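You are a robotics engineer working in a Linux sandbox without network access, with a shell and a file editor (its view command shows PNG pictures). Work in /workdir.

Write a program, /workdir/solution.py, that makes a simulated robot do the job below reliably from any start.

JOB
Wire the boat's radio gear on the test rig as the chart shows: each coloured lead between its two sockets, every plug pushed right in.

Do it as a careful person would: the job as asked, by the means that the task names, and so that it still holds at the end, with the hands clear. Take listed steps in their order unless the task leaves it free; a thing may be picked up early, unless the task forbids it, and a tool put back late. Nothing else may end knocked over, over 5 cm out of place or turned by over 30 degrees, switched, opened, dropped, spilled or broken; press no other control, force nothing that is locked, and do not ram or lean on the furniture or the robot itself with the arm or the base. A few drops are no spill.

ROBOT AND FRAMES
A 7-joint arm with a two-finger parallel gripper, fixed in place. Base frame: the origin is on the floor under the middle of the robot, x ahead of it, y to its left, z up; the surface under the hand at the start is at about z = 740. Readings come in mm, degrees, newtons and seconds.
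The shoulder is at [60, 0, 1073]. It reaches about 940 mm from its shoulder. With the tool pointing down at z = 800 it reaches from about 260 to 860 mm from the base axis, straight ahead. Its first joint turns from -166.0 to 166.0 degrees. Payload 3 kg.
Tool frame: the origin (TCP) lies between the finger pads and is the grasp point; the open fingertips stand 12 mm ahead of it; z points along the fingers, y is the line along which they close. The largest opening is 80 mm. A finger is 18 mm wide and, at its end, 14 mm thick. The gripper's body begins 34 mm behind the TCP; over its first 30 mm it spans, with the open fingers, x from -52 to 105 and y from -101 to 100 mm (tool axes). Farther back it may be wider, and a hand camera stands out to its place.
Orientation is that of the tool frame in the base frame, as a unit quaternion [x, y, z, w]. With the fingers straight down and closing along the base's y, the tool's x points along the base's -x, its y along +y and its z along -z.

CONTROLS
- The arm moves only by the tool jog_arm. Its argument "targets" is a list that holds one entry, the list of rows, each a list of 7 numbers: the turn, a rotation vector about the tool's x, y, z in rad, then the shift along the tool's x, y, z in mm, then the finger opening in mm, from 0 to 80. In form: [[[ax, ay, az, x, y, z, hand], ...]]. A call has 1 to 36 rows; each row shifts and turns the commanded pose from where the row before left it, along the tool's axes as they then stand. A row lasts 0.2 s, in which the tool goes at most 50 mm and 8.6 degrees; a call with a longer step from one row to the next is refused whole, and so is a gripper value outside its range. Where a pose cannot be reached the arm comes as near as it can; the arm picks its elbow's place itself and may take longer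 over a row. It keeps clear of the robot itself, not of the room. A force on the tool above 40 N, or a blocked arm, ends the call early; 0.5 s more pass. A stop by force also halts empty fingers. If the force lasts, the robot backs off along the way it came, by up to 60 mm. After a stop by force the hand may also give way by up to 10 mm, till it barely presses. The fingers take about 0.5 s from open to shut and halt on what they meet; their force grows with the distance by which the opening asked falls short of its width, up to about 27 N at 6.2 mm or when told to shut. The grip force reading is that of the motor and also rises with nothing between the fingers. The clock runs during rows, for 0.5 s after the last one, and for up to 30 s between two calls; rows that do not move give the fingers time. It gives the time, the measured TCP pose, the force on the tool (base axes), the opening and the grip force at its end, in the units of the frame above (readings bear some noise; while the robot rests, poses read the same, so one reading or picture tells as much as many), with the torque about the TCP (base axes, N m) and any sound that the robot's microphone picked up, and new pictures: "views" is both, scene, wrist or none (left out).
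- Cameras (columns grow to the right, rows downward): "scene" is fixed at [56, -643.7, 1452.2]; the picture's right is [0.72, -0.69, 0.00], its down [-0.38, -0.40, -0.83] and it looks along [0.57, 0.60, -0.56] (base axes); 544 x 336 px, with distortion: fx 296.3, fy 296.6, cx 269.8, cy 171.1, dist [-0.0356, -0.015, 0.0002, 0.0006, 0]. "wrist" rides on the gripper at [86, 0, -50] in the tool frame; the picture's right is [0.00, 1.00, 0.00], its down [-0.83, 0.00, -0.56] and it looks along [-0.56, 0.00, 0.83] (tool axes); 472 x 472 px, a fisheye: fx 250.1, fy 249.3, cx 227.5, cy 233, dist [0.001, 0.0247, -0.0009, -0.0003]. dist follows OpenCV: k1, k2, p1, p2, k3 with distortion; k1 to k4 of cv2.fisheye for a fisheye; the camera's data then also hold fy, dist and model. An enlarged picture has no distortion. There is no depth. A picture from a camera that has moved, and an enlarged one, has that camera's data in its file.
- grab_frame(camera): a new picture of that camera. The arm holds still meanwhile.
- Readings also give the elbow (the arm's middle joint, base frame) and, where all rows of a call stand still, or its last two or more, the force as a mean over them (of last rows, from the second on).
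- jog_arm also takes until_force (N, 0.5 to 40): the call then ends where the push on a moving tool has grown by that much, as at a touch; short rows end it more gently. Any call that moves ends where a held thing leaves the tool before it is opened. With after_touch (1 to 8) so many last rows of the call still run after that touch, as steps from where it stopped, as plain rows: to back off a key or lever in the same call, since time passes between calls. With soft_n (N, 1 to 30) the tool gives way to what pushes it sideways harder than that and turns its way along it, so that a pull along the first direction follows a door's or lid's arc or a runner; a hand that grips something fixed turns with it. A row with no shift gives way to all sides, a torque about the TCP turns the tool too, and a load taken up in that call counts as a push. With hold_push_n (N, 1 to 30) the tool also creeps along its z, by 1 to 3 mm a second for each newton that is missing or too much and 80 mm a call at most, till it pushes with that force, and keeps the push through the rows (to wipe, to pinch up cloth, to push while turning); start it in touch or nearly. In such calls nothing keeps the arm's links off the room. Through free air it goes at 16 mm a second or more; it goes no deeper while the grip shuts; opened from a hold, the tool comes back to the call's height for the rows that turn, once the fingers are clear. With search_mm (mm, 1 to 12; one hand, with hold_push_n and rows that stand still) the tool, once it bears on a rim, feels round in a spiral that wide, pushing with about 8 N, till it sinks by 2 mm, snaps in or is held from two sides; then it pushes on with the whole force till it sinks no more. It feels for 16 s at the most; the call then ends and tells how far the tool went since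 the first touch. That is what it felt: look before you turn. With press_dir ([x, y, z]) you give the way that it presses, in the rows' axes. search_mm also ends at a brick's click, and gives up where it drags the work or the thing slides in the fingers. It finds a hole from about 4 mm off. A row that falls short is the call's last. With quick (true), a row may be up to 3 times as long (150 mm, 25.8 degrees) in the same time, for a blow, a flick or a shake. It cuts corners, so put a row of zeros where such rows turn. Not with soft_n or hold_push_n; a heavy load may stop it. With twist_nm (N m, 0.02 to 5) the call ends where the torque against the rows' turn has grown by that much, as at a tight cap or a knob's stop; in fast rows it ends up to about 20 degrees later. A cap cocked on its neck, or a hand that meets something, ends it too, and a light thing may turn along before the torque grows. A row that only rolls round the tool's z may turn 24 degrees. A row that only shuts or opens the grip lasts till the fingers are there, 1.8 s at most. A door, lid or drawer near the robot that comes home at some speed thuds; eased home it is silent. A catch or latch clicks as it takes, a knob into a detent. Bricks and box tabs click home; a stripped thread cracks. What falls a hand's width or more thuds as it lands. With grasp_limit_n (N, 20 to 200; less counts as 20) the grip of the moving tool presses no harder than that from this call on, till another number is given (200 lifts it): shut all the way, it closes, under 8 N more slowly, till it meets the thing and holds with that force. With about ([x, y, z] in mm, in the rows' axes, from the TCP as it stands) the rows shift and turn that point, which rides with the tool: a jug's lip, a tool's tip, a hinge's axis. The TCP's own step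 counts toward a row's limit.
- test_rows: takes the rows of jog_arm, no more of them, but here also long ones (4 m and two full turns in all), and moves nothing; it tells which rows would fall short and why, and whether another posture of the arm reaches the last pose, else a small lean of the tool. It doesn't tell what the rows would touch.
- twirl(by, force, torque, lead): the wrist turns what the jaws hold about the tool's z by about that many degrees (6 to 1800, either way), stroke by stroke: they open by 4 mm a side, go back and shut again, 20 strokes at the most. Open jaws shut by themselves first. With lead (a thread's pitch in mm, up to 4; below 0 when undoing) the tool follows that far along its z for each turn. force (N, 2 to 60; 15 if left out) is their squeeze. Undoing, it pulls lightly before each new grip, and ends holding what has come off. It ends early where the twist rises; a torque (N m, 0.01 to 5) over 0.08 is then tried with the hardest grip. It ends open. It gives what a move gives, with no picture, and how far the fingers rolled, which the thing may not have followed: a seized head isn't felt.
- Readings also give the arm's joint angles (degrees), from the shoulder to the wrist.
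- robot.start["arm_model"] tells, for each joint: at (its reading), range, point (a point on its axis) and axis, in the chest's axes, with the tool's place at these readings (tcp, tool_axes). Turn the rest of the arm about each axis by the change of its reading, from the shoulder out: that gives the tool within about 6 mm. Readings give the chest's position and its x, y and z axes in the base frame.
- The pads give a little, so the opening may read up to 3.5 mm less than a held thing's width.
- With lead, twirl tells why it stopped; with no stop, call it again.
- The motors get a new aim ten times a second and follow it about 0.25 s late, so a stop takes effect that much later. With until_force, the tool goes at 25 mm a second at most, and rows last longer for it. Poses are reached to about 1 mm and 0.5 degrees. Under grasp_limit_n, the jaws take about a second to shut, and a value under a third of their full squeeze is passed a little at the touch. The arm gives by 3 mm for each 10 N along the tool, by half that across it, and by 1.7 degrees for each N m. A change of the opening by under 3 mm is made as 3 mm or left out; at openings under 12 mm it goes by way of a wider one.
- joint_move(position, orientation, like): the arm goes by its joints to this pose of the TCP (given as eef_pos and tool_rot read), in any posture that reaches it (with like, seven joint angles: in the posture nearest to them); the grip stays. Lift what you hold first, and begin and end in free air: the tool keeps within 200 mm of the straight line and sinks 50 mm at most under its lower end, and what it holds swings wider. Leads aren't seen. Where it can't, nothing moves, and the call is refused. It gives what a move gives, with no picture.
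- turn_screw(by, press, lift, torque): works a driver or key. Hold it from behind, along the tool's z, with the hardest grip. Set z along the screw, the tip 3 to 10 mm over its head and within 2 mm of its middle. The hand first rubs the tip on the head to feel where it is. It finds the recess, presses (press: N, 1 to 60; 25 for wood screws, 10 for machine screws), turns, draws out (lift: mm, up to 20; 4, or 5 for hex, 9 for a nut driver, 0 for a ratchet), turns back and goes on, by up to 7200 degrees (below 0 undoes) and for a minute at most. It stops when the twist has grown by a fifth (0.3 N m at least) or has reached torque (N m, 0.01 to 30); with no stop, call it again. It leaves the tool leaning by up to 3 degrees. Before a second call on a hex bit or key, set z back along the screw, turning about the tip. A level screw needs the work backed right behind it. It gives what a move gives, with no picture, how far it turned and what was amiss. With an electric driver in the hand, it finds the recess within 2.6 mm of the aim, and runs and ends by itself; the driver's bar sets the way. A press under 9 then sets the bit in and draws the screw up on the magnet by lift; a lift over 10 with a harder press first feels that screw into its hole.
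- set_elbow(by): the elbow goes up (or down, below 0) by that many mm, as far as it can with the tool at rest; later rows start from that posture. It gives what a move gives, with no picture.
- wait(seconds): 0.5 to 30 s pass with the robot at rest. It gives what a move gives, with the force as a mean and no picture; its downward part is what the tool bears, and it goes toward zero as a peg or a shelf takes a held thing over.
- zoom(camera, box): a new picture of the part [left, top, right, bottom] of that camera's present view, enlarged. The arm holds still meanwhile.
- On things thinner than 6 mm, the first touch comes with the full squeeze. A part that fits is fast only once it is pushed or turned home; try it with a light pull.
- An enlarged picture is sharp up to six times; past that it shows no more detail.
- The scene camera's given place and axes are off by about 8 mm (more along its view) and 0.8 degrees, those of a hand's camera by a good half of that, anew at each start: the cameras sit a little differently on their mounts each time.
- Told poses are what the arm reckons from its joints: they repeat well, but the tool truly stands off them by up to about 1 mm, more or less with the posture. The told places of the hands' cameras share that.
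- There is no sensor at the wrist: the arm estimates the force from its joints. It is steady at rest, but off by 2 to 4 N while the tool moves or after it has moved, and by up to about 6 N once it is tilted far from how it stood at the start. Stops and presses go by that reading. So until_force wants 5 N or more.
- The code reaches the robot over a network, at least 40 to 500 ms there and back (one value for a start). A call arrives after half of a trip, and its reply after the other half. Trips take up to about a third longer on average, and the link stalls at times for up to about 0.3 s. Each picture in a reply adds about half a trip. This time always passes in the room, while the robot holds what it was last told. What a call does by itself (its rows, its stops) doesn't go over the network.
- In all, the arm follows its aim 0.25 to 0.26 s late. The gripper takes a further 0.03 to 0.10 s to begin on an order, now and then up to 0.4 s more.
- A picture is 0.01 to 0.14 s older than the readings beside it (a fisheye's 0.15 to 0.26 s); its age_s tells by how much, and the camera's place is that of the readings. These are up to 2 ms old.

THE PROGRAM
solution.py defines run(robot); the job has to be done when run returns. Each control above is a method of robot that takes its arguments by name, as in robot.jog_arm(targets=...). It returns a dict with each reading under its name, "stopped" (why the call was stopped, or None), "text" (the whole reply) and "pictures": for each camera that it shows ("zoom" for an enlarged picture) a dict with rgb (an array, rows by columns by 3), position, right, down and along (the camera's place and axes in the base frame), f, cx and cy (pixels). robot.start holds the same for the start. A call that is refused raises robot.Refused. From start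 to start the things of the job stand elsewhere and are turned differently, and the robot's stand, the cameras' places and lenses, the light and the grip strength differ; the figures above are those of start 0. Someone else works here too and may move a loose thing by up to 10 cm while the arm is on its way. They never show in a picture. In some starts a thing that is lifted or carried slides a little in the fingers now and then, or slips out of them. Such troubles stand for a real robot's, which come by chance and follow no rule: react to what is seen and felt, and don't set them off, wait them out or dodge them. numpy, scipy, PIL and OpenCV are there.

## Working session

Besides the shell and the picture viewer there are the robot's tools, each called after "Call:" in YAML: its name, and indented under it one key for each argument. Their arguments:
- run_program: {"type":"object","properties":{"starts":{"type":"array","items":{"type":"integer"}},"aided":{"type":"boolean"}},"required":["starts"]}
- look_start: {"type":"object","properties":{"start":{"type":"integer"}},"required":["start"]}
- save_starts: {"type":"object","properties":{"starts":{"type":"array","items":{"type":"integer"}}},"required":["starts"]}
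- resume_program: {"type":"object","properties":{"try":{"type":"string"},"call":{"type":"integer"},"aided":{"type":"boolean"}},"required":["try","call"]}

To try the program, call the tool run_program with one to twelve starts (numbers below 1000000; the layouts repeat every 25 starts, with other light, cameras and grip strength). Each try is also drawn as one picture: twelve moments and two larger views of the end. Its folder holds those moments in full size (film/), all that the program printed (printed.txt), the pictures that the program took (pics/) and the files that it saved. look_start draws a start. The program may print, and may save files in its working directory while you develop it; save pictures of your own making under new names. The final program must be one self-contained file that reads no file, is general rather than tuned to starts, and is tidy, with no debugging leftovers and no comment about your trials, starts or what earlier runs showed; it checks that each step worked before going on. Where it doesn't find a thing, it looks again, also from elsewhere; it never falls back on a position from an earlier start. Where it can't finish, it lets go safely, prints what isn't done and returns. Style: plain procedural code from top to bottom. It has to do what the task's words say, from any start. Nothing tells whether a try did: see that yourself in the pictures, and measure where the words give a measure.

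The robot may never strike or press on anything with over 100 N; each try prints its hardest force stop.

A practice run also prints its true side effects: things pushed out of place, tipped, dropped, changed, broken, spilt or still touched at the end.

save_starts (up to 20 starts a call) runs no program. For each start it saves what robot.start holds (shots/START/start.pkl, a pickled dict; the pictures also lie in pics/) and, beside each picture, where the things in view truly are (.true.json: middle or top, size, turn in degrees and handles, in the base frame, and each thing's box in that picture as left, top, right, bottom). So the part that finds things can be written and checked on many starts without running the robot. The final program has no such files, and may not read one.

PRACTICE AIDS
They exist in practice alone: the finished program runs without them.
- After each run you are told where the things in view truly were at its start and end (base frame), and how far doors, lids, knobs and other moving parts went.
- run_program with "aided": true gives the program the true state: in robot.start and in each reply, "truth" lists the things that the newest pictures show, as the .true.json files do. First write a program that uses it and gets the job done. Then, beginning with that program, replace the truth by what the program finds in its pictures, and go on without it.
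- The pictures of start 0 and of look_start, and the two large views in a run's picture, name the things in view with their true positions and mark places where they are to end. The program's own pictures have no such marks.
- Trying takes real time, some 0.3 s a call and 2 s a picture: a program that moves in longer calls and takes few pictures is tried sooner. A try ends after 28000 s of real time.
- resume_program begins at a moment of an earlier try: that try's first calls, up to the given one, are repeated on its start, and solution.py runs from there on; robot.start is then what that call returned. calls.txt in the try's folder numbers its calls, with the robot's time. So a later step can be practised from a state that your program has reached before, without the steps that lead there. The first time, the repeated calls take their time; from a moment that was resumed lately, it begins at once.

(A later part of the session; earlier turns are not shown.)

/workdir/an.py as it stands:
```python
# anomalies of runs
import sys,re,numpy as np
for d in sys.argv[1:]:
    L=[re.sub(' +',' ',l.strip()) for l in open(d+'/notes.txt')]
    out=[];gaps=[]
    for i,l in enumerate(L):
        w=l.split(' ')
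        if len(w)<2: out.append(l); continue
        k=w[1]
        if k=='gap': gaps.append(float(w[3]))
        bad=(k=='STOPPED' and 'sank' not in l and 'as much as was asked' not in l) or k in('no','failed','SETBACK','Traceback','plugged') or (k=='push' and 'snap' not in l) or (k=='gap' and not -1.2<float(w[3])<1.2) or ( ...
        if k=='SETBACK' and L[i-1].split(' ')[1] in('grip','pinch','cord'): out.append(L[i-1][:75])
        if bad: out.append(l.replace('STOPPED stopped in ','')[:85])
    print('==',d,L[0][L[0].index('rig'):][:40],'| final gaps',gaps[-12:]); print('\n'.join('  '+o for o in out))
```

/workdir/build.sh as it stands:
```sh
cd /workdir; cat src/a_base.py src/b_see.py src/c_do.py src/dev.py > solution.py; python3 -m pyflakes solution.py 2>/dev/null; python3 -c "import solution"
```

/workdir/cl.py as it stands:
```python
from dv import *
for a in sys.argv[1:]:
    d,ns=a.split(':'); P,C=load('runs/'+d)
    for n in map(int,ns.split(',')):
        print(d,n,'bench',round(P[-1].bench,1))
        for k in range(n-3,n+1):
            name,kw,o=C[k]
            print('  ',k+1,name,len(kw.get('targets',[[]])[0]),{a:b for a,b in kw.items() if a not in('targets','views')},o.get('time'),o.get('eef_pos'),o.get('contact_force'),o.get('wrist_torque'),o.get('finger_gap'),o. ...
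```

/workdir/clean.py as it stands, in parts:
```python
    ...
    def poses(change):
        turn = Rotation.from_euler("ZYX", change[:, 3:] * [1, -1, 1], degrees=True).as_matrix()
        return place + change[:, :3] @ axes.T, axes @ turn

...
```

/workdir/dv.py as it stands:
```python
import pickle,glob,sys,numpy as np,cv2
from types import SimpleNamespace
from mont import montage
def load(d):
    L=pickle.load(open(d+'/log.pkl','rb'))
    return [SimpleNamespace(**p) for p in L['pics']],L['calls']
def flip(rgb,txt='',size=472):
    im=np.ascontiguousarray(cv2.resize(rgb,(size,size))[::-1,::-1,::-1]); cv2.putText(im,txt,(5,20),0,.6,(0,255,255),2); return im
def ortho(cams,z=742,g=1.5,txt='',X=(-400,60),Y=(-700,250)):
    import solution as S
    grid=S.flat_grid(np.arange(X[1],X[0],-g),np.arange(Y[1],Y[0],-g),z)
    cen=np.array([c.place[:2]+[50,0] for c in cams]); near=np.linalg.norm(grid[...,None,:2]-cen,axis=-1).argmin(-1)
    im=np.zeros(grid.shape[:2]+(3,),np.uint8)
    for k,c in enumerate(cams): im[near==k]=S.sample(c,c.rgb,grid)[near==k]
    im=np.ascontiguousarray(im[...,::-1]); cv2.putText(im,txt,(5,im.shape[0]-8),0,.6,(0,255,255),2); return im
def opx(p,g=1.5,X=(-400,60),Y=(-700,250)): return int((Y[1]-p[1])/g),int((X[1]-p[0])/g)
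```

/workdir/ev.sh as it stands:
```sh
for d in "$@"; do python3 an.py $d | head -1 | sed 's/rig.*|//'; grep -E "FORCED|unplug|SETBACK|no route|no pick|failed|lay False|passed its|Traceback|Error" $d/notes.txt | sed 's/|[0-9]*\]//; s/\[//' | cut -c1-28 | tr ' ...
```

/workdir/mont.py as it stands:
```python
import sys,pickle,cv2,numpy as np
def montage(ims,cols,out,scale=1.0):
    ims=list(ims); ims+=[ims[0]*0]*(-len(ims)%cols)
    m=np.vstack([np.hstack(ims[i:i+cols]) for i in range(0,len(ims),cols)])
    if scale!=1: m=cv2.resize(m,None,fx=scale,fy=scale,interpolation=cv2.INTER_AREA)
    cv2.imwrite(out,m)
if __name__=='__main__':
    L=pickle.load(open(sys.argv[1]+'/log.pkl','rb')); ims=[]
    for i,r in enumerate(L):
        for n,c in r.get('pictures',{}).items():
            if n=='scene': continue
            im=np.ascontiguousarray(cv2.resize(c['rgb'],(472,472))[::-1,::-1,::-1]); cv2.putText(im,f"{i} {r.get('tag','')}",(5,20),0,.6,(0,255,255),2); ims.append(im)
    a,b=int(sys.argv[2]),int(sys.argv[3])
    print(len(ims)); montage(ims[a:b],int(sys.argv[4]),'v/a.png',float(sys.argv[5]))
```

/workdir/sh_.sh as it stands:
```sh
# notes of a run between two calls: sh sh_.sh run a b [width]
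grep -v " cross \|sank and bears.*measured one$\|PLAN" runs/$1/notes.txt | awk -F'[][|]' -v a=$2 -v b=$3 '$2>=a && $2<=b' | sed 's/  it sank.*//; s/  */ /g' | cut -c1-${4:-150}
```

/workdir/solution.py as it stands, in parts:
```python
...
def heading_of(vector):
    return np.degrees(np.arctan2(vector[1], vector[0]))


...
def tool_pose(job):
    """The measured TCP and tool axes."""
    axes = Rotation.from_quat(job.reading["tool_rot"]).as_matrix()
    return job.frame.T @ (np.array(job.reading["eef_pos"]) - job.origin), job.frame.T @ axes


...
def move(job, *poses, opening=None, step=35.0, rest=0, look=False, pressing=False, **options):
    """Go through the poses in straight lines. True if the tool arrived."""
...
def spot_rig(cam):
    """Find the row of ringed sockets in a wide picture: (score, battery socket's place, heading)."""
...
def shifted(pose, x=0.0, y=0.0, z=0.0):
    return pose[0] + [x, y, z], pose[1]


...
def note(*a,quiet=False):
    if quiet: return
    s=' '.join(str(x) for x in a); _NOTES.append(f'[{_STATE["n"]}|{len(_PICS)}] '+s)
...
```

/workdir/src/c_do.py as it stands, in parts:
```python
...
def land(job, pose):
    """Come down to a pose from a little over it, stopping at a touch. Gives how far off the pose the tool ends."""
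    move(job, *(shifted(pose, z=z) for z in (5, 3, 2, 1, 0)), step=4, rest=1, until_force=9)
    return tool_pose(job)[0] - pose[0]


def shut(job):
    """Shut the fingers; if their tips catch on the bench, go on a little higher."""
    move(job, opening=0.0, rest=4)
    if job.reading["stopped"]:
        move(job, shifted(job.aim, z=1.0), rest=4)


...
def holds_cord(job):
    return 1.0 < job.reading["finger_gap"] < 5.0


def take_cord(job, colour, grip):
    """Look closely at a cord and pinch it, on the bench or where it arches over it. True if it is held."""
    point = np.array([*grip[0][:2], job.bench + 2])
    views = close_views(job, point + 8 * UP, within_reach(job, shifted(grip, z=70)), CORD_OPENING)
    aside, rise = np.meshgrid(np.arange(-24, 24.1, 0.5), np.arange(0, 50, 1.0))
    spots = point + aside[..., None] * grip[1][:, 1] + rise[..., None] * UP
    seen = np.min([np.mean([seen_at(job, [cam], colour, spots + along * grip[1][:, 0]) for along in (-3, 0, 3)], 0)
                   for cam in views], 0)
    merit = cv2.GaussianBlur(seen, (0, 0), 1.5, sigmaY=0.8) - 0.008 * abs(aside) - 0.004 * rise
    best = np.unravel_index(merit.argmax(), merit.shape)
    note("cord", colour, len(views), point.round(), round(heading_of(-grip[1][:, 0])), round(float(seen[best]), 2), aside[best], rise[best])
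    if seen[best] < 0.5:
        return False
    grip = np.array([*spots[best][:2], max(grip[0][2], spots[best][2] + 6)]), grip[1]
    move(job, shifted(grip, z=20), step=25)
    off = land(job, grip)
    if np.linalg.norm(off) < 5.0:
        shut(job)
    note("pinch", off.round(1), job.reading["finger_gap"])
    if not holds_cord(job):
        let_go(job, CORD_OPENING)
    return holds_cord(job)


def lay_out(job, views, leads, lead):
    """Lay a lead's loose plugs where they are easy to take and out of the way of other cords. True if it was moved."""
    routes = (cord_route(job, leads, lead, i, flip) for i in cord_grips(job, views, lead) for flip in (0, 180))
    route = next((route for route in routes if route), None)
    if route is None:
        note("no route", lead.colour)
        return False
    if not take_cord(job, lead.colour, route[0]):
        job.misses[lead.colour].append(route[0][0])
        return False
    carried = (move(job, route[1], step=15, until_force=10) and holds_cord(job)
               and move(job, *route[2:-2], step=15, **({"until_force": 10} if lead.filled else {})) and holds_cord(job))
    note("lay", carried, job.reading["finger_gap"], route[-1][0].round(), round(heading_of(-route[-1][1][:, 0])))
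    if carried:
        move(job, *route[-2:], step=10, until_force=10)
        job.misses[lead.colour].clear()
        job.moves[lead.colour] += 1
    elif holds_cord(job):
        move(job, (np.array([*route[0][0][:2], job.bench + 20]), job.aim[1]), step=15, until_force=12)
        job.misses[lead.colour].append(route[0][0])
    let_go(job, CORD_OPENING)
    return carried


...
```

```bash
cd /workdir && python3 - <<'EOF'
c=open('src/c_do.py').read()
old=c[c.index("    grip = np.array([*spots[best][:2], max(grip[0][2], spots[best][2] + 6)]), grip[1]"):c.index('    note("pinch"')]
new='''    arch = max(spots[best][2] + 6 - grip[0][2], 0.0)
    grip = np.array([*spots[best][:2], grip[0][2] + arch]), grip[1]
    move(job, shifted(grip, z=20), step=25)
    off = land(job, grip)
    if np.linalg.norm(off) < 5.0:
        if not arch:
            skim(job, grip)
        shut(job)
'''
c=c.replace(old,new)
c=c.replace('''def take_cord(job, colour, grip):''','''def skim(job, pose):
    """Feel for the bench under a pose, and rise till the fingertips are barely clear of it."""
    job.aim = tool_pose(job)
    move(job, shifted(pose, z=-3.0), step=1.0, rest=1, pressing=True, until_force=9)
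    touch = tool_pose(job)[0][2]
    move(job, shifted(job.aim, z=touch + 0.7 - job.aim[0][2]), rest=1)
    note("skim", round(touch - 752, 1), round(tool_pose(job)[0][2] - touch, 1))


def carry_cord(job, *poses, **options):
    """Take a pinched cord through the poses. True if nothing stopped the hand and the cord is still held."""
    move(job, *poses, step=15, **options)
    return not job.reading["stopped"] and np.linalg.norm(job.aim[0] - poses[-1][0]) < 20 and holds_cord(job)


def take_cord(job, colour, grip):''')
old=c[c.index("    carried = (move(job, route[1]"):c.index('    note("lay"')]
new='''    wary = {"until_force": 10} if lead.filled else {}
    carried = carry_cord(job, route[1], until_force=10) and carry_cord(job, *route[2:-2], **wary)
'''
c=c.replace(old,new)
open('src/c_do.py','w').write(c)
EOF
sh build.sh; cp solution.py old/sol_021.py
```

```text
(no output)
```

Call:
run_program:
  starts: [28,56,57,58,59,60,61,62,63,64,65,66]

```text
start 28: the program ran to its end; ended at 1115 s after 408 calls; force stops 0; side effects: none; picture: runs/021_start28/film.png
truly, at the start (base frame, mm): red lead middle [231.0, 581.0, 743.0]; red plug middle [278.0, 654.0, 746.0], turned -50.0 degrees; red plug middle [312.0, 614.0, 746.0], turned -50.0 degrees; yellow lead middle [172.0, 701.0, 743.0]; yellow plug middle [195.0, 785.0, 746.0], turned -32.0 degrees; yellow plug middle [238.0, 757.0, 746.0], turned -32.0 degrees; white lead middle [412.0, 417.0, 743.0]; white plug middle [446.0, 497.0, 746.0], turned -40.0 degrees; white plug middle [486.0, 464.0, 746.0], turned -40.0 degrees; orange lead middle [340.0, 574.0, 743.0]; orange plug middle [390.0, 645.0, 746.0], turned -53.0 degrees; orange plug middle [422.0, 604.0, 746.0], turned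 -53.0 degrees; blue lead middle [599.0, 244.0, 743.0]; blue plug middle [641.0, 320.0, 746.0], turned -46.0 degrees; blue plug middle [677.0, 282.0, 746.0], turned -46.0 degrees; green lead middle [576.0, 366.0, 743.0]
truly, at the end (base frame, mm): red lead middle [323.0, 674.0, 753.0]; red plug middle [328.0, 777.0, 764.0], turned -45.0 degrees; red plug middle [427.0, 679.0, 763.0], turned -45.0 degrees; yellow lead middle [359.0, 633.0, 752.0]; yellow plug middle [379.0, 727.0, 763.0], turned -45.0 degrees; yellow plug middle [452.0, 653.0, 763.0], turned -45.0 degrees; white lead middle [455.0, 536.0, 752.0]; white plug middle [478.0, 628.0, 764.0], turned -45.0 degrees; white plug middle [547.0, 558.0, 762.0], turned -45.0 degrees; orange lead middle [528.0, 474.0, 756.0]; orange plug middle [522.0, 584.0, 763.0], turned -44.0 degrees; orange plug middle [639.0, 467.0, 763.0], turned -45.0 degrees; blue lead middle [572.0, 426.0, 755.0]; blue plug middle [572.0, 533.0, 764.0], turned -45.0 degrees; blue plug middle [677.0, 428.0, 763.0], turned -45.0 degrees; green lead middle [606.0, 397.0, 752.0]
setbacks 0 moves 8

start 56: the program ran to its end; ended at 1217 s after 441 calls; force stops 1, the hardest at 40 N; side effects: none; picture: runs/021_start56/film.png
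truly, at the start (base frame, mm): red lead middle [203.0, 690.0, 743.0]; red plug middle [279.0, 747.0, 746.0], turned -69.0 degrees; red plug middle [285.0, 688.0, 746.0], turned -66.0 degrees; yellow lead middle [172.0, 710.0, 745.0]; yellow plug middle [163.0, 797.0, 746.0], turned -11.0 degrees; yellow plug middle [214.0, 786.0, 747.0], turned -12.0 degrees; white lead middle [359.0, 482.0, 743.0]; white plug middle [388.0, 564.0, 747.0], turned -37.0 degrees; white plug middle [430.0, 534.0, 746.0], turned -36.0 degrees; orange lead middle [393.0, 556.0, 743.0]; orange plug middle [391.0, 644.0, 746.0], turned -16.0 degrees; orange plug middle [441.0, 629.0, 746.0], turned -17.0 degrees; blue lead middle [587.0, 246.0, 743.0]; blue plug middle [634.0, 319.0, 746.0], turned -50.0 degrees; blue plug middle [667.0, 280.0, 746.0], turned -50.0 degrees; green lead middle [475.0, 424.0, 743.0]
truly, at the end (base frame, mm): red lead middle [324.0, 673.0, 752.0]; red plug middle [328.0, 778.0, 763.0], turned -44.0 degrees; red plug middle [427.0, 679.0, 764.0], turned -45.0 degrees; yellow lead middle [358.0, 633.0, 758.0]; yellow plug middle [378.0, 727.0, 763.0], turned -46.0 degrees; yellow plug middle [452.0, 653.0, 763.0], turned -27.0 degrees; white lead middle [455.0, 535.0, 755.0]; white plug middle [478.0, 628.0, 763.0], turned -45.0 degrees; white plug middle [547.0, 559.0, 763.0], turned -45.0 degrees; orange lead middle [528.0, 474.0, 758.0]; orange plug middle [521.0, 584.0, 764.0], turned -46.0 degrees; orange plug middle [639.0, 467.0, 763.0], turned -45.0 degrees; blue lead middle [571.0, 428.0, 753.0]; blue plug middle [572.0, 533.0, 763.0], turned -45.0 degrees; blue plug middle [677.0, 428.0, 763.0], turned -45.0 degrees; green lead middle [605.0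, 396.0, 755.0]
setbacks 0 moves 9

start 57: the program ran to its end; ended at 916 s after 366 calls; force stops 0; side effects: none; picture: runs/021_start57/film.png
truly, at the start (base frame, mm): red lead middle [576.0, 276.0, 743.0]; red plug middle [643.0, 332.0, 746.0], turned -67.0 degrees; red plug middle [663.0, 284.0, 746.0], turned -67.0 degrees; yellow lead middle [598.0, 435.0, 743.0]; yellow plug middle [683.0, 456.0, 746.0], turned -93.0 degrees; yellow plug middle [680.0, 404.0, 746.0], turned -93.0 degrees; white lead middle [615.0, 102.0, 743.0]; white plug middle [703.0, 103.0, 746.0], turned -107.0 degrees; white plug middle [687.0, 53.0, 746.0], turned -108.0 degrees; orange lead middle [607.0, 181.0, 743.0]; orange plug middle [684.0, 221.0, 746.0], turned -78.0 degrees; orange plug middle [694.0, 170.0, 746.0], turned -80.0 degrees; blue lead middle [535.0, -267.0, 743.0]; blue plug middle [591.0, -201.0, 746.0], turned -58.0 degrees; blue plug middle [619.0, -246.0, 746.0], turned -58.0 degrees; green lead middle [558.0, -135.0, 743.0]
truly, at the end (base frame, mm): red lead middle [655.0, 247.0, 752.0]; red plug middle [732.0, 318.0, 763.0], turned -90.0 degrees; red plug middle [731.0, 178.0, 764.0], turned -89.0 degrees; yellow lead middle [651.0, 194.0, 752.0]; yellow plug middle [732.0, 246.0, 763.0], turned -90.0 degrees; yellow plug middle [732.0, 142.0, 763.0], turned -90.0 degrees; white lead middle [651.0, 55.0, 753.0]; white plug middle [731.0, 106.0, 764.0], turned -89.0 degrees; white plug middle [732.0, 8.0, 763.0], turned -90.0 degrees; orange lead middle [659.0, -39.0, 753.0]; orange plug middle [731.0, 44.0, 763.0], turned -90.0 degrees; blue lead middle [655.0, -103.0, 757.0]; blue plug middle [731.0, -28.0, 764.0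], turned -90.0 degrees; blue plug middle [732.0, -176.0, 763.0], turned -90.0 degrees; green lead middle [659.0, -149.0, 752.0]; green plug middle [731.0, -64.0, 764.0], turned -90.0 degrees
setbacks 0 moves 6

start 58: the program ran to its end; ended at 948 s after 366 calls; force stops 0; side effects: none; picture: runs/021_start58/film.png
truly, at the start (base frame, mm): red lead middle [573.0, 310.0, 743.0]; red plug middle [660.0, 324.0, 746.0], turned -98.0 degrees; red plug middle [653.0, 272.0, 746.0], turned -98.0 degrees; yellow lead middle [653.0, 368.0, 743.0]; yellow plug middle [708.0, 431.0, 746.0], turned -52.0 degrees; yellow plug middle [740.0, 390.0, 746.0], turned -52.0 degrees; white lead middle [621.0, 66.0, 743.0]; white plug middle [701.0, 101.0, 746.0], turned -84.0 degrees; white plug middle [707.0, 49.0, 746.0], turned -84.0 degrees; orange lead middle [631.0, 200.0, 743.0]; orange plug middle [716.0, 222.0, 746.0], turned -93.0 degrees; orange plug middle [714.0, 170.0, 746.0], turned -93.0 degrees; blue lead middle [530.0, -260.0, 743.0]; blue plug middle [607.0, -219.0, 746.0], turned -79.0 degrees; blue plug middle [617.0, -270.0, 746.0], turned -79.0 degrees; green lead middle [581.0, -77.0, 743.0]
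truly, at the end (base frame, mm): red lead middle [654.0, 247.0, 756.0]; red plug middle [731.0, 318.0, 763.0], turned -90.0 degrees; red plug middle [731.0, 178.0, 764.0], turned -90.0 degrees; yellow lead middle [652.0, 201.0, 753.0]; yellow plug middle [731.0, 142.0, 764.0], turned -90.0 degrees; white lead middle [651.0, 56.0, 752.0]; white plug middle [732.0, 106.0, 763.0], turned -90.0 degrees; white plug middle [731.0, 8.0, 763.0], turned -90.0 degrees; orange lead middle [659.0, -38.0, 756.0]; orange plug middle [731.0, 44.0, 764.0], turned -90.0 degrees; orange plug middle [731.0, -122.0, 764.0], turned -90.0 degrees; blue lead middle [656.0, -102.0, 752.0]; blue plug middle [732.0, -28.0, 763.0], turned -90.0 degrees; blue plug middle [731.0, -176.0, 764.0], turned -90.0 degrees; green lead middle [658.0, -148.0, 755.0]; green plug middle [731.0, -64.0, 764.0], turned -90.0 degrees
setbacks 0 moves 6

start 59: the program ran to its end; ended at 950 s after 401 calls; force stops 0; side effects: none; picture: runs/021_start59/film.png
truly, at the start (base frame, mm): red lead middle [242.0, 706.0, 743.0]; red plug middle [305.0, 767.0, 746.0], turned -63.0 degrees; red plug middle [329.0, 720.0, 746.0], turned -63.0 degrees; yellow lead middle [194.0, 712.0, 744.0]; yellow plug middle [202.0, 799.0, 746.0], turned -23.0 degrees; yellow plug middle [250.0, 779.0, 747.0], turned -23.0 degrees; white lead middle [440.0, 523.0, 743.0]; white plug middle [489.0, 595.0, 746.0], turned -52.0 degrees; white plug middle [521.0, 555.0, 746.0], turned -51.0 degrees; orange lead middle [262.0, 557.0, 743.0]; orange plug middle [311.0, 630.0, 746.0], turned -51.0 degrees; orange plug middle [343.0, 589.0, 746.0], turned -51.0 degrees; blue lead middle [682.0, 287.0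, 743.0]; blue plug middle [698.0, 373.0, 746.0], turned -28.0 degrees; blue plug middle [744.0, 349.0, 746.0], turned -28.0 degrees; green lead middle [532.0, 360.0, 743.0]
truly, at the end (base frame, mm): red lead middle [323.0, 673.0, 758.0]; red plug middle [328.0, 778.0, 763.0], turned -45.0 degrees; red plug middle [427.0, 679.0, 763.0], turned -45.0 degrees; yellow lead middle [359.0, 633.0, 751.0]; yellow plug middle [379.0, 727.0, 763.0], turned -45.0 degrees; yellow plug middle [452.0, 653.0, 763.0], turned -44.0 degrees; white lead middle [457.0, 533.0, 754.0]; white plug middle [478.0, 628.0, 763.0], turned -45.0 degrees; white plug middle [547.0, 558.0, 763.0], turned -45.0 degrees; orange lead middle [528.0, 474.0, 756.0]; orange plug middle [522.0, 584.0, 763.0], turned -45.0 degrees; orange plug middle [639.0, 466.0, 763.0], turned -45.0 degrees; blue lead middle [571.0, 428.0, 752.0]; blue plug middle [573.0, 533.0, 763.0], turned -45.0 degrees; blue plug middle [677.0, 428.0, 764.0], turned -45.0 degrees; green lead middle [606.0, 396.0, 752.0]
setbacks 0 moves 7

start 60: the program ran to its end; ended at 66 s after 18 calls; force stops 0; side effects: none; picture: runs/021_start60/film.png
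truly, at the start (base frame, mm): red lead middle [533.0, 322.0, 743.0]; red plug middle [620.0, 323.0, 746.0], turned -106.0 degrees; red plug middle [606.0, 273.0, 747.0], turned -106.0 degrees; yellow lead middle [631.0, 365.0, 743.0]; yellow plug middle [704.0, 406.0, 746.0], turned -72.0 degrees; yellow plug middle [720.0, 357.0, 746.0], turned -72.0 degrees; white lead middle [560.0, 93.0, 743.0]; white plug middle [647.0, 100.0, 746.0], turned -103.0 degrees; white plug middle [636.0, 49.0, 746.0], turned -103.0 degrees; orange lead middle [602.0, 269.0, 743.0]; orange plug middle [688.0, 257.0, 746.0], turned -116.0 degrees; orange plug middle [666.0, 210.0, 746.0], turned -116.0 degrees; blue lead middle [586.0, -237.0, 743.0]; blue plug middle [669.0, -232.0, 746.0], turned -103.0 degrees; blue plug middle [666.0, -275.0, 746.0], turned -103.0 degrees; green lead middle [597.0, -152.0, 743.0]
truly, at the end (base frame, mm): red lead middle [533.0, 322.0, 743.0]; red plug middle [620.0, 323.0, 746.0], turned -106.0 degrees; red plug middle [606.0, 273.0, 747.0], turned -106.0 degrees; yellow lead middle [631.0, 365.0, 743.0]; yellow plug middle [704.0, 406.0, 746.0], turned -72.0 degrees; yellow plug middle [720.0, 357.0, 746.0], turned -72.0 degrees; white lead middle [560.0, 93.0, 743.0]; white plug middle [647.0, 100.0, 746.0], turned -103.0 degrees; white plug middle [636.0, 49.0, 746.0], turned -103.0 degrees; orange lead middle [602.0, 269.0, 743.0]; orange plug middle [688.0, 257.0, 746.0], turned -116.0 degrees; orange plug middle [666.0, 210.0, 746.0], turned -116.0 degrees; blue lead middle [586.0, -237.0, 743.0]; blue plug middle [669.0, -232.0, 746.0], turned -103.0 degrees; blue plug middle [666.0, -275.0, 746.0], turned -103.0 degrees; green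 lead middle [597.0, -152.0, 743.0]
The rig's sockets were not found.
Not done: the red lead is not right in the battery socket.
Not done: the yellow lead is not right in the motor socket.
Not done: the red lead is not right in the controller power socket.
Not done: the yellow lead is not right in the controller drive socket.
Not done: the white lead is not right in the controller signal socket.
Not done: the orange lead is not right in the receiver ch 1 socket.
Not done: the white lead is not right in the receiver ch 2 socket.
Not done: the blue lead is not right in the receiver ch 3 socket.
Not done: the green lead is not right in the receiver ch 4 socket.
Not done: the orange lead is not right in the servo socket.
Not done: the blue lead is not right in the lamp socket.
Not done: the green lead is not right in the horn socket.
setbacks 0 moves 0

start 61: the program ran to its end; ended at 926 s after 385 calls; force stops 0; side effects: none; picture: runs/021_start61/film.png
truly, at the start (base frame, mm): red lead middle [569.0, 380.0, 743.0]; red plug middle [657.0, 384.0, 746.0], turned -104.0 degrees; red plug middle [644.0, 334.0, 746.0], turned -104.0 degrees; yellow lead middle [693.0, 429.0, 743.0]; yellow plug middle [753.0, 491.0, 746.0], turned -58.0 degrees; yellow plug middle [781.0, 447.0, 746.0], turned -58.0 degrees; white lead middle [557.0, 123.0, 743.0]; white plug middle [642.0, 143.0, 746.0], turned -94.0 degrees; white plug middle [639.0, 91.0, 746.0], turned -94.0 degrees; orange lead middle [554.0, 212.0, 743.0]; orange plug middle [640.0, 227.0, 746.0], turned -98.0 degrees; orange plug middle [633.0, 175.0, 746.0], turned -98.0 degrees; blue lead middle [518.0, -160.0, 743.0]; blue plug middle [604.0, -149.0, 746.0], turned -100.0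 degrees; blue plug middle [596.0, -200.0, 746.0], turned -100.0 degrees; green lead middle [601.0, 31.0, 743.0]
truly, at the end (base frame, mm): red lead middle [654.0, 297.0, 756.0]; red plug middle [732.0, 368.0, 764.0], turned -90.0 degrees; red plug middle [732.0, 228.0, 764.0], turned -90.0 degrees; yellow lead middle [652.0, 248.0, 752.0]; yellow plug middle [732.0, 296.0, 763.0], turned -90.0 degrees; yellow plug middle [731.0, 192.0, 764.0], turned -90.0 degrees; white lead middle [650.0, 106.0, 756.0]; white plug middle [732.0, 156.0, 763.0], turned -90.0 degrees; white plug middle [732.0, 58.0, 763.0], turned -90.0 degrees; orange lead middle [659.0, 12.0, 755.0]; orange plug middle [731.0, 94.0, 764.0], turned -90.0 degrees; blue lead middle [656.0, -53.0, 752.0]; blue plug middle [732.0, 22.0, 763.0], turned -90.0 degrees; green lead middle [659.0, -99.0, 752.0]; green plug middle [731.0, -15.0, 763.0], turned -89.0 degrees; green plug middle [731.0, -180.0, 763.0], turned -90.0 degrees
setbacks 0 moves 7

start 62: the program ran to its end; ended at 908 s after 385 calls; force stops 0; side effects: none; picture: runs/021_start62/film.png
truly, at the start (base frame, mm): red lead middle [579.0, 285.0, 743.0]; red plug middle [665.0, 274.0, 746.0], turned -114.0 degrees; red plug middle [644.0, 227.0, 746.0], turned -114.0 degrees; yellow lead middle [590.0, 378.0, 743.0]; yellow plug middle [678.0, 377.0, 746.0], turned -108.0 degrees; yellow plug middle [661.0, 327.0, 746.0], turned -108.0 degrees; white lead middle [608.0, 23.0, 743.0]; white plug middle [692.0, 46.0, 746.0], turned -92.0 degrees; white plug middle [691.0, -6.0, 746.0], turned -92.0 degrees; orange lead middle [633.0, 186.0, 743.0]; orange plug middle [719.0, 169.0, 746.0], turned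 -119.0 degrees; orange plug middle [694.0, 124.0, 746.0], turned -119.0 degrees; blue lead middle [634.0, -286.0, 743.0]; blue plug middle [717.0, -260.0, 746.0], turned -90.0 degrees; blue plug middle [717.0, -312.0, 746.0], turned -90.0 degrees; green lead middle [578.0, -176.0, 743.0]
truly, at the end (base frame, mm): red lead middle [654.0, 197.0, 756.0]; red plug middle [732.0, 268.0, 764.0], turned -90.0 degrees; red plug middle [731.0, 128.0, 764.0], turned -90.0 degrees; yellow lead middle [650.0, 143.0, 760.0]; yellow plug middle [732.0, 196.0, 764.0], turned -90.0 degrees; yellow plug middle [731.0, 92.0, 764.0], turned -90.0 degrees; white lead middle [650.0, 6.0, 753.0]; white plug middle [731.0, 56.0, 764.0], turned -90.0 degrees; white plug middle [731.0, -42.0, 764.0], turned -89.0 degrees; orange lead middle [658.0, -89.0, 758.0]; orange plug middle [731.0, -6.0, 764.0], turned -90.0 degrees; orange plug middle [731.0, -172.0, 764.0], turned -90.0 degrees; blue lead middle [656.0, -152.0, 752.0]; blue plug middle [732.0, -78.0, 763.0], turned -90.0 degrees; blue plug middle [731.0, -226.0, 764.0], turned -90.0 degrees; green lead middle [659.0, -199.0, 752.0]
setbacks 0 moves 7

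start 63: the program ran to its end; ended at 1075 s after 406 calls; force stops 0; side effects: none; picture: runs/021_start63/film.png
truly, at the start (base frame, mm): red lead middle [532.0, 229.0, 743.0]; red plug middle [619.0, 219.0, 746.0], turned -113.0 degrees; red plug middle [598.0, 171.0, 746.0], turned -113.0 degrees; yellow lead middle [512.0, 385.0, 743.0]; yellow plug middle [599.0, 373.0, 746.0], turned -116.0 degrees; yellow plug middle [576.0, 326.0, 746.0], turned -116.0 degrees; white lead middle [532.0, -31.0, 743.0]; white plug middle [620.0, -26.0, 746.0], turned -104.0 degrees; white plug middle [607.0, -77.0, 746.0], turned -104.0 degrees; orange lead middle [627.0, 97.0, 743.0]; orange plug middle [689.0, 160.0, 746.0], turned -62.0 degrees; orange plug middle [713.0, 113.0, 746.0], turned -62.0 degrees; blue lead middle [558.0, -246.0, 743.0]; blue plug middle [645.0, -247.0, 746.0], turned -108.0 degrees; blue plug middle [630.0, -296.0, 746.0], turned -108.0 degrees; green lead middle [492.0, -159.0, 743.0]
truly, at the end (base frame, mm): red lead middle [655.0, 197.0, 752.0]; red plug middle [732.0, 268.0, 763.0], turned -90.0 degrees; red plug middle [731.0, 128.0, 764.0], turned -89.0 degrees; yellow lead middle [651.0, 144.0, 756.0]; yellow plug middle [731.0, 92.0, 764.0], turned -90.0 degrees; white lead middle [651.0, 7.0, 752.0]; white plug middle [732.0, 56.0, 763.0], turned -90.0 degrees; white plug middle [732.0, -42.0, 763.0], turned -90.0 degrees; orange lead middle [659.0, -88.0, 754.0]; orange plug middle [731.0, -6.0, 763.0], turned -90.0 degrees; orange plug middle [732.0, -172.0, 763.0], turned -90.0 degrees; blue lead middle [657.0, -153.0, 752.0]; blue plug middle [732.0, -78.0, 763.0], turned -90.0 degrees;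 blue plug middle [732.0, -226.0, 763.0], turned -90.0 degrees; green lead middle [658.0, -197.0, 758.0]; green plug middle [731.0, -114.0, 764.0], turned -90.0 degrees
setbacks 0 moves 8

start 64: the program ran to its end; ended at 1025 s after 390 calls; force stops 0; side effects: none; picture: runs/021_start64/film.png
truly, at the start (base frame, mm): red lead middle [537.0, 307.0, 743.0]; red plug middle [622.0, 328.0, 746.0], turned -94.0 degrees; red plug middle [619.0, 276.0, 746.0], turned -94.0 degrees; yellow lead middle [646.0, 435.0, 743.0]; yellow plug middle [733.0, 426.0, 746.0], turned -114.0 degrees; yellow plug middle [713.0, 378.0, 746.0], turned -113.0 degrees; white lead middle [628.0, 100.0, 743.0]; white plug middle [707.0, 138.0, 746.0], turned -81.0 degrees; white plug middle [715.0, 86.0, 746.0], turned -81.0 degrees; orange lead middle [589.0, 294.0, 744.0]; orange plug middle [677.0, 275.0, 746.0], turned -126.0 degrees; orange plug middle [647.0, 233.0, 746.0], turned -126.0 degrees; blue lead middle [522.0, -41.0, 743.0]; blue plug middle [609.0, -35.0, 746.0], turned -103.0 degrees; blue plug middle [597.0, -86.0, 746.0], turned -103.0 degrees; green lead middle [595.0, -40.0, 744.0]
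truly, at the end (base frame, mm): red lead middle [655.0, 297.0, 752.0]; red plug middle [732.0, 368.0, 763.0], turned -90.0 degrees; red plug middle [731.0, 228.0, 763.0], turned -90.0 degrees; yellow lead middle [651.0, 243.0, 755.0]; yellow plug middle [732.0, 296.0, 763.0], turned -90.0 degrees; yellow plug middle [732.0, 192.0, 763.0], turned -90.0 degrees; white lead middle [650.0, 106.0, 753.0]; white plug middle [732.0, 156.0, 763.0], turned -90.0 degrees; white plug middle [732.0, 58.0, 763.0], turned -90.0 degrees; orange lead middle [658.0, 8.0, 758.0]; orange plug middle [732.0, 94.0, 764.0], turned -90.0 degrees; blue lead middle [657.0, -53.0, 752.0]; blue plug middle [731.0, 22.0, 764.0], turned -90.0 degrees; green lead middle [659.0, -94.0, 755.0]; green plug middle [732.0, -14.0, 763.0], turned -90.0 degrees; green plug middle [731.0, -180.0, 764.0], turned -90.0 degrees
setbacks 0 moves 6

start 65: the program ran to its end; ended at 1024 s after 432 calls; force stops 0; side effects: none; picture: runs/021_start65/film.png
truly, at the start (base frame, mm): red lead middle [563.0, 405.0, 743.0]; red plug middle [644.0, 437.0, 746.0], turned -85.0 degrees; red plug middle [648.0, 386.0, 746.0], turned -85.0 degrees; yellow lead middle [663.0, 495.0, 743.0]; yellow plug middle [747.0, 473.0, 746.0], turned -122.0 degrees; yellow plug middle [720.0, 429.0, 746.0], turned -122.0 degrees; white lead middle [573.0, 187.0, 743.0]; white plug middle [642.0, 242.0, 747.0], turned -68.0 degrees; white plug middle [661.0, 193.0, 746.0], turned -68.0 degrees; orange lead middle [632.0, 248.0, 743.0]; orange plug middle [711.0, 288.0, 746.0], turned -80.0 degrees; orange plug middle [719.0, 236.0, 746.0], turned -80.0 degrees; blue lead middle [551.0, -194.0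, 743.0]; blue plug middle [602.0, -124.0, 746.0], turned -53.0 degrees; blue plug middle [633.0, -165.0, 746.0], turned -53.0 degrees; green lead middle [622.0, 4.0, 743.0]
truly, at the end (base frame, mm): red lead middle [655.0, 347.0, 752.0]; red plug middle [732.0, 418.0, 764.0], turned -90.0 degrees; red plug middle [732.0, 278.0, 763.0], turned -90.0 degrees; yellow lead middle [651.0, 293.0, 752.0]; yellow plug middle [732.0, 346.0, 763.0], turned -90.0 degrees; yellow plug middle [732.0, 242.0, 763.0], turned -90.0 degrees; white lead middle [651.0, 156.0, 752.0]; white plug middle [732.0, 206.0, 763.0], turned -90.0 degrees; white plug middle [732.0, 108.0, 763.0], turned -90.0 degrees; orange lead middle [659.0, 60.0, 754.0]; orange plug middle [732.0, 144.0, 763.0], turned -90.0 degrees; orange plug middle [732.0, -22.0, 763.0], turned -90.0 degrees; blue lead middle [656.0, -3.0, 751.0]; blue plug middle [732.0, 71.0, 763.0], turned -89.0 degrees; blue plug middle [732.0, -76.0, 763.0], turned -90.0 degrees; green lead middle [658.0, -49.0, 757.0]
setbacks 0 moves 9

start 66: the program ran to its end; ended at 1043 s after 424 calls; force stops 0; side effects: none; picture: runs/021_start66/film.png
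truly, at the start (base frame, mm): red lead middle [526.0, 248.0, 744.0]; red plug middle [602.0, 291.0, 746.0], turned -76.0 degrees; red plug middle [614.0, 240.0, 747.0], turned -79.0 degrees; yellow lead middle [663.0, 367.0, 743.0]; yellow plug middle [751.0, 371.0, 746.0], turned -105.0 degrees; yellow plug middle [737.0, 320.0, 746.0], turned -105.0 degrees; white lead middle [610.0, 76.0, 743.0]; white plug middle [697.0, 79.0, 746.0], turned -105.0 degrees; white plug middle [684.0, 29.0, 746.0], turned -105.0 degrees; orange lead middle [552.0, 189.0, 743.0]; orange plug middle [639.0, 176.0, 746.0], turned -116.0 degrees; orange plug middle [616.0, 129.0, 746.0], turned -116.0 degrees; blue lead middle [533.0, -200.0, 744.0]; blue plug middle [620.0, -190.0, 747.0], turned -98.0 degrees; blue plug middle [609.0, -237.0, 746.0], turned -99.0 degrees; green lead middle [534.0, -149.0, 743.0]
truly, at the end (base frame, mm): red lead middle [654.0, 198.0, 754.0]; red plug middle [731.0, 268.0, 763.0], turned -89.0 degrees; red plug middle [732.0, 128.0, 763.0], turned -90.0 degrees; yellow lead middle [651.0, 144.0, 752.0]; yellow plug middle [731.0, 196.0, 764.0], turned -90.0 degrees; yellow plug middle [732.0, 92.0, 763.0], turned -90.0 degrees; white lead middle [651.0, 7.0, 751.0]; white plug middle [732.0, 56.0, 763.0], turned -90.0 degrees; white plug middle [732.0, -42.0, 763.0], turned -90.0 degrees; orange lead middle [658.0, -89.0, 757.0]; orange plug middle [732.0, -6.0, 763.0], turned -90.0 degrees; orange plug middle [732.0, -172.0, 763.0], turned -90.0 degrees; blue lead middle [656.0, -153.0, 756.0]; blue plug middle [731.0, -78.0, 764.0], turned -90.0 degrees; blue plug middle [732.0, -226.0, 763.0], turned -90.0 degrees; green lead middle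 [658.0, -198.0, 754.0]
setbacks 1 moves 8
```

```bash
cd /workdir && sh ev.sh runs/021_* 2>&1 | grep -v "^$" | cut -c1-200; python3 - <<'EOF'
from dv import *
import solution as S
P,C=load('runs/021_start60')
ims=[]
for i,c in enumerate(P[:6]):
    s,o,y=S.spot_rig(c); print(i,c.place.round(),round(S.heading_of(c.axes[:,2])),round(s,2),o,y,C[i][2]['stopped'],C[i][2]['eef_pos'])
    ims.append(flip(c.rgb,str(i),400))
montage(ims,3,'v/a.png',1)
EOF
```

```text
== runs/021_start28  final gaps [-0.2, 0.7, 0.3, 0.6, -1.4, 0.2, -0.2, -0.1, 0.5, 0.2, 0.1, 0.0]
== runs/021_start56  final gaps [0.5, 0.4, 0.3, 0.2, -0.9, 0.2, -0.1, 0.5, 0.5, 0.5, 0.2, 0.2]
116 STOPPED stopped in row 1;
== runs/021_start57  final gaps [0.3, 0.3, 0.7, 0.2, -0.2, 0.7, 0.3, 1.0, 0.8, 0.9, 0.8, 1.1]
== runs/021_start58  final gaps [0.4, 0.2, 0.3, 0.5, 0.2, 0.5, 0.4, 0.6, 0.3, 0.6, 0.7, 0.7]
== runs/021_start59  final gaps [1.2, 1.3, 0.8, 0.8, 0.8, 0.6, -0.1, 0.6, 0.3, 0.2, 0.1, 0.0]
Traceback (most recent call last):
  File "/workdir/an.py", line 14, in <module>
    print('==',d,L[0][L[0].index('rig'):][:40],'| final gaps',gaps[-12:]); print('\n'.join('  '+o for o in out))
                      ~~~~~~~~~~^^^^^^^
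ValueError: substring not found
== runs/021_start61  final gaps [-0.6, 0.3, 0.4, 0.1, 0.4, 0.5, 0.6, 0.3, 0.7, 0.4, 0.2, 0.3]
== runs/021_start62  final gaps [0.3, 0.2, 1.1, 0.5, -1.1, -0.1, 0.1, 0.7, 0.5, 0.4, 0.2, -0.5]
== runs/021_start63  final gaps [0.4, 0.6, 0.6, 0.3, 0.4, 0.7, 0.2, 0.8, 0.6, 0.7, 0.7, 0.5]
== runs/021_start64  final gaps [0.4, 0.1, 0.3, 0.5, -0.4, 0.5, -0.4, 0.4, 0.4, 0.3, 0.7, 0.2]
== runs/021_start65  final gaps [-0.1, 0.8, 0.1, 0.6, -0.5, 0.5, -0.8, 0.6, 0.3, 0.3, 0.1, -0.1]
== runs/021_start66  final gaps [0.5, 0.4, 0.5, 0.5, -0.5, 0.9, 0.1, 0.0, 0.6, 0.5, -0.1, 0.5]
374 failed True 12.5;377 S-red;
0 [ 369.  282. 1161.] 0 1.64 [738.5202849  526.34227863   0.        ] -0.3597622608435813 None [456.7, 281.1, 1111.2]
1 [ 377.  225. 1016.] 35 3.8 [721.2720168  486.74752903   0.        ] 0.01208628510954668 None [456.7, 280.9, 990.5]
2 [ 360.  290. 1016.] -5 4.17 [721.78423048 458.0528333    0.        ] -0.8247520856621691 None [457.0, 281.4, 990.6]
3 [ 432.  188. 1015.] 75 1.96 [727.75520399 449.28620786   0.        ] -0.043327226419506815 None [457.1, 281.3, 990.5]
4 [ 387.  351. 1015.] -45 3.72 [727.85974637 462.3407656    0.        ] -1.3488574683244963 None [456.7, 281.5, 989.9]
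5 [ 499.  193. 1016.] 115 0.91 [452.67798591 327.33142602   0.        ] 86.87327371909964 None [457.6, 281.1, 990.4]
```

View /workdir/v/a.png

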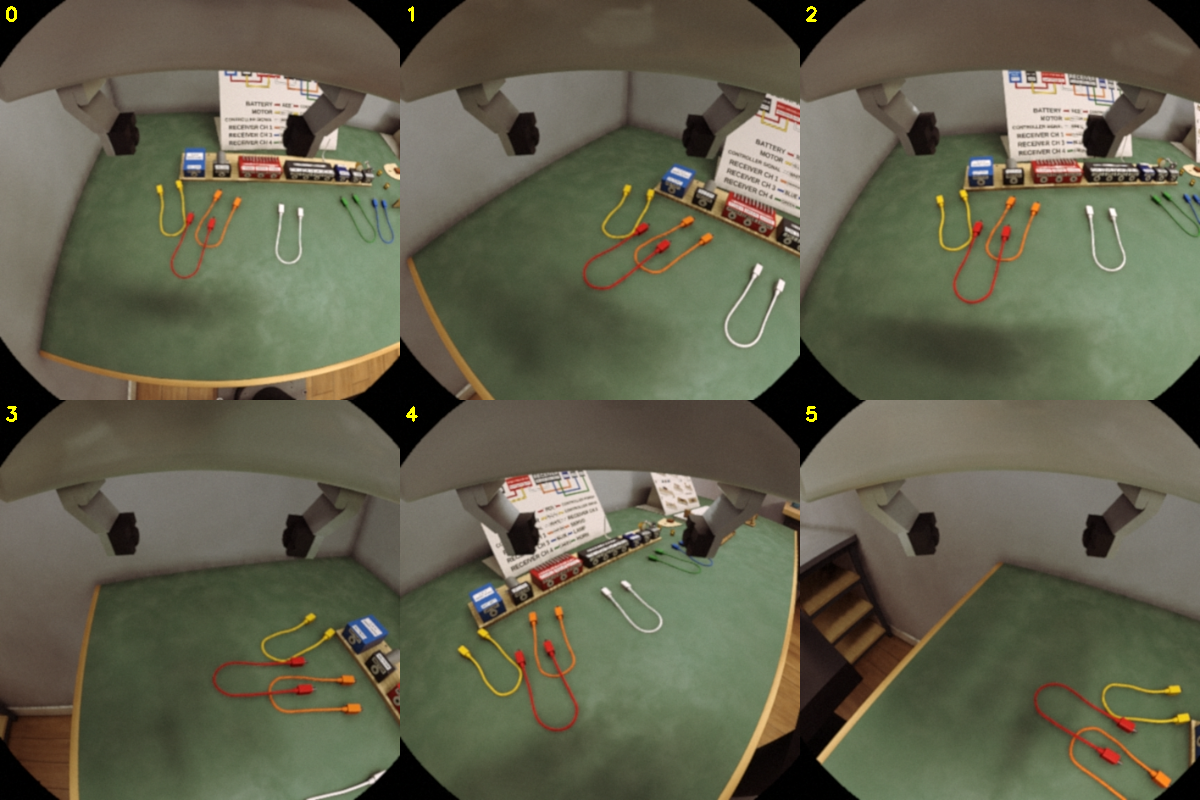

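Call:
save_starts:
  starts: [60,100,101,102,103,104,105,106,107,108,109,110,111,112,113,114,115,116,117,118]

```text
shots/60: start.pkl, pics/000_scene.true.json, pics/000_wrist.true.json
shots/100: start.pkl, pics/000_scene.true.json, pics/000_wrist.true.json
shots/101: start.pkl, pics/000_scene.true.json, pics/000_wrist.true.json
shots/102: start.pkl, pics/000_scene.true.json, pics/000_wrist.true.json
shots/103: start.pkl, pics/000_scene.true.json, pics/000_wrist.true.json
shots/104: start.pkl, pics/000_scene.true.json, pics/000_wrist.true.json
shots/105: start.pkl, pics/000_scene.true.json, pics/000_wrist.true.json
shots/106: start.pkl, pics/000_scene.true.json, pics/000_wrist.true.json
shots/107: start.pkl, pics/000_scene.true.json, pics/000_wrist.true.json
shots/108: start.pkl, pics/000_scene.true.json, pics/000_wrist.true.json
shots/109: start.pkl, pics/000_scene.true.json, pics/000_wrist.true.json
shots/110: start.pkl, pics/000_scene.true.json, pics/000_wrist.true.json
shots/111: start.pkl, pics/000_scene.true.json, pics/000_wrist.true.json
shots/112: start.pkl, pics/000_scene.true.json, pics/000_wrist.true.json
shots/113: start.pkl, pics/000_scene.true.json, pics/000_wrist.true.json
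shots/114: start.pkl, pics/000_scene.true.json, pics/000_wrist.true.json
shots/115: start.pkl, pics/000_scene.true.json, pics/000_wrist.true.json
shots/116: start.pkl, pics/000_scene.true.json, pics/000_wrist.true.json
shots/117: start.pkl, pics/000_scene.true.json, pics/000_wrist.true.json
shots/118: start.pkl, pics/000_scene.true.json, pics/000_wrist.true.json
```

```bash
cd /workdir && sh sh_.sh 021_start56 108 125 200; grep " gap 3 \|close yellow" runs/021_start56/notes.txt; python3 cl.py 021_start56:116; grep -h skim runs/021_*/notes.txt | awk '{print $4}' | sort -n | uniq -c | tr '\n' ';' | sed 's/  */ /g'; sh sh_.sh 021_start66 368 385 200
```

```text
[111|62] cord green 2 [-333. -580. 743.] 85 1.0 1.0 0.0
[115|62] skim 0.7 0.0
[116|62] STOPPED stopped in row 1: the force on the tool passed its limit at 40 N (the readings are from after the stop); the commanded pose is now the measured one
[117|62] pinch [-0.1 -0.2 0.2] 2.4
[119|62] lay True 2.2 [-331. -480. 758.] 90
[386|164] close yellow 2 [0.1 0.4 3.3] [28. 16.  0.] 26 [0.78, 0.78, 0.78]
[395|165] gap 3 0.5 [-0.1  0.3 -0. ] 0.75
[403|171] close yellow 2 [0.8 1.  0.7] [79. -2. -0.] 80 [0.76, 0.76, 0.74]
[424|180] gap 3 0.2 [-0.4  0.7 -0. ] 0.77
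021_start56 116 bench 740.7
   114 jog_arm 5 {'until_force': 9} 323.0 [510.8, 139.0, 752.7] [-2.6, 1.0, 3.5] [-0.02, -0.01, 0.05] 18.2 0.5 None None
   115 jog_arm 2 {} 324.1 [510.8, 139.0, 752.7] [-1.2, 1.1, -0.9] [0.11, -0.03, 0.08] 17.9 0.0 None None
   116 jog_arm 4 {} 325.2 [509.5, 138.3, 752.6] [-1.0, 0.0, -1.7] [0.21, -0.01, 0.09] 16.3 0.1 None stopped in row 1: the force on the tool 
   117 jog_arm 5 {} 326.9 [509.9, 138.4, 753.5] [-1.0, 0.0, -2.2] [0.2, -0.04, 0.01] 2.4 23.8 None None
 1 -0.2; 2 -0.1; 22 0.0; 9 0.1; 1 0.2; 1 0.3; 1 0.4; 2 0.6; 5 0.7; 8 0.8; 12 0.9; 10 1.0; 2 1.1; 2 1.2; 1 1.3; 2 1.4;[369|149] grip False [-0.4 -0.3 0.1] 12.5 30.0 stretch 463 [-88. -11. 0.]
[371|149] push [ 3.1 0.1 -2.2] 12.5 [3.3, -0.2, 2.3]
[372|149] push [ 2.6 -0. -2.4] 12.5 None stretch 570
[374|149] failed True 12.5
[377|149] SETBACK red
[382|153] SCENE [0, 1, 3, 4, 5, 6, 7, 8, 9, 10, 11] r71(-175,-125,-88|0.74)
```

```bash
cd /workdir && python3 - <<'EOF'
from dv import *
import re,glob
for d in sorted(glob.glob('runs/021_*')):
    P,C=load(d); out=[]
    for m in re.finditer(r'\[(\d+)\|\d+\] skim (\S+) (\S+)',open(d+'/notes.txt').read()):
        n=int(m[1]); a,b,c,e=C[n-3][2],C[n-2][2],C[n-1][2],C[n][2]
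        out.append(f"{m[2]}{'S' if b['stopped'] else ''}>{m[3]}({e['eef_pos'][2]-b['eef_pos'][2]:.1f})")
    print(d[9:],' '.join(out))
EOF
cat > cq.py <<'EOF'
import pickle,glob,numpy as np,cv2,sys
def quality(rgb):
    g=cv2.cvtColor(rgb,cv2.COLOR_RGB2GRAY).astype(np.float32)
    yy,xx=np.mgrid[:472,:472]; inner=np.hypot(yy-236,xx-236)<225
    def grad(s):
        b=cv2.GaussianBlur(g,(0,0),s); return np.hypot(cv2.Sobel(b,cv2.CV_32F,1,0),cv2.Sobel(b,cv2.CV_32F,0,1))
    a,b=grad(.5),grad(2.0); top=(b>np.percentile(b[inner],98))&inner&(b>=cv2.dilate(b,np.ones((3,3)))*.93)
    sharp=np.median(cv2.dilate(a,np.ones((3,3)))[top]/b[top])
    hp=g-cv2.GaussianBlur(g,(0,0),1.5); flat=(b<np.percentile(b[inner],40))&inner
    body=rgb[400:450,150:320].reshape(-1,3).astype(float); m=np.median(body,0)
    return sharp,hp[flat].std(),m
if __name__=='__main__':
  R=[]
  for f in glob.glob('shots/*/start.pkl'):
    s=pickle.load(open(f,'rb')); q=quality(s['pictures']['wrist']['rgb']); R.append((int(f.split('/')[1]),q[0],q[1],q[2].mean(),np.log(q[2][0]/q[2][1]),np.log(q[2][2]/q[2][1])))
  R=np.array(R); print(len(R))
  for k,n in enumerate(['sharp','noise','bright','r/g','b/g'],1):
    o=R[np.argsort(R[:,k])]; print(n,'med %.2f'%np.median(R[:,k]),'low',' '.join('%d:%.2f'%(r[0],r[k]) for r in o[:7]),'| high',' '.join('%d:%.2f'%(r[0],r[k]) for r in o[-5:]))
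EOF
python3 cq.py
```

```text
start28 -1.2>1.1(0.9) -0.9>0.1(0.4) -1.6>0.0(0.1) -1.0>0.8(0.8) -1.1>0.1(0.1) -1.1>0.9(0.9) -0.8>1.0(1.0) -1.3>1.0(1.1)
start56 0.8>0.8(0.9) 0.6>0.9(0.9) 0.7>0.0(-0.1) 0.5>0.0(0.1) 0.7>0.9(0.9) 0.6>0.9(1.0) 0.6>0.1(0.2) 0.5>0.7(0.5) 0.4>0.0(0.1)
start57 0.3>0.1(0.1) 0.3>1.0(1.0) -0.2>1.4(1.4) 0.2>0.8(0.8) 0.1>1.0(1.0) 0.1>0.9(0.9)
start58 0.4>0.1(0.2) 0.4>0.1(0.2) 0.4>0.4(0.3) 0.6>0.8(1.1) 0.8>0.6(0.7) 0.8>1.4(1.4)
start59 0.1>0.0(0.4) -0.5>0.1(0.2) 0.2>0.6(0.7) 0.1>0.9(0.9) 0.3>0.7(0.7) 0.4>0.9(0.9) 0.4>0.0(0.0)
start60 
start61 0.6>0.0(1.1) 0.5>1.0(1.0) 0.4>0.0(0.1) 0.5>0.0(0.0) 0.4>0.0(0.1) 0.5>0.9(1.0) 0.4>0.0(0.1)
start62 -0.1>-0.1(0.6) -0.2>1.1(1.2) -0.4>1.2(1.3) -0.1>0.1(0.1) -0.6>0.0(1.0) -0.7>0.0(0.0) -0.7>1.0(0.9)
start63 0.4>0.8(0.8) 0.2>0.2(0.6) 0.2>0.1(0.1) 0.2>0.0(0.4) 0.3>0.0(0.0) 0.4S>0.0(0.4) 0.2>0.0(0.1) 0.3>0.7(0.8)
start64 -0.0>1.3(1.4) 0.1>0.0(0.1) 0.2>1.2(1.2) -0.0>1.0(1.3) 0.3>0.9(1.0) 0.4S>-0.1(0.0)
start65 0.4>1.0(1.0) 0.5>0.7(0.8) 0.5>0.8(0.9) 0.5>1.0(1.1) 0.6>0.8(0.8) 0.4>0.3(0.4) 0.2>1.0(1.0) 1.1S>-0.2(-0.3) 0.6S>0.0(0.5)
start66 0.3>0.9(0.9) 0.4>0.7(0.7) 0.4S>0.0(0.5) 0.6>0.0(0.5) 0.4S>0.0(0.5) 0.4>0.8(1.0) 0.4>0.9(0.9) 0.5>0.9(0.9)
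45
sharp med 2.34 low 118:1.85 107:1.87 110:1.97 8:1.99 102:1.99 12:1.99 100:2.02 | high 105:2.64 11:2.67 17:2.69 114:2.69 10:2.71
noise med 2.00 low 110:1.10 118:1.11 19:1.17 21:1.19 112:1.25 16:1.36 60:1.44 | high 115:2.51 114:2.52 105:2.56 15:2.67 23:3.05
bright med 121.00 low 22:62.67 60:79.33 20:84.00 114:96.00 2:96.67 18:97.33 108:98.67 | high 4:175.33 0:179.00 111:180.33 103:184.00 102:188.33
r/g med 0.07 low 115:-0.05 1:-0.03 100:-0.01 9:-0.01 106:0.00 4:0.01 24:0.02 | high 21:0.12 10:0.13 60:0.14 105:0.16 22:0.28
b/g med -0.05 low 22:-0.20 2:-0.15 19:-0.15 60:-0.15 18:-0.14 21:-0.14 3:-0.14 | high 12:0.01 9:0.03 114:0.03 1:0.04 115:0.06
```

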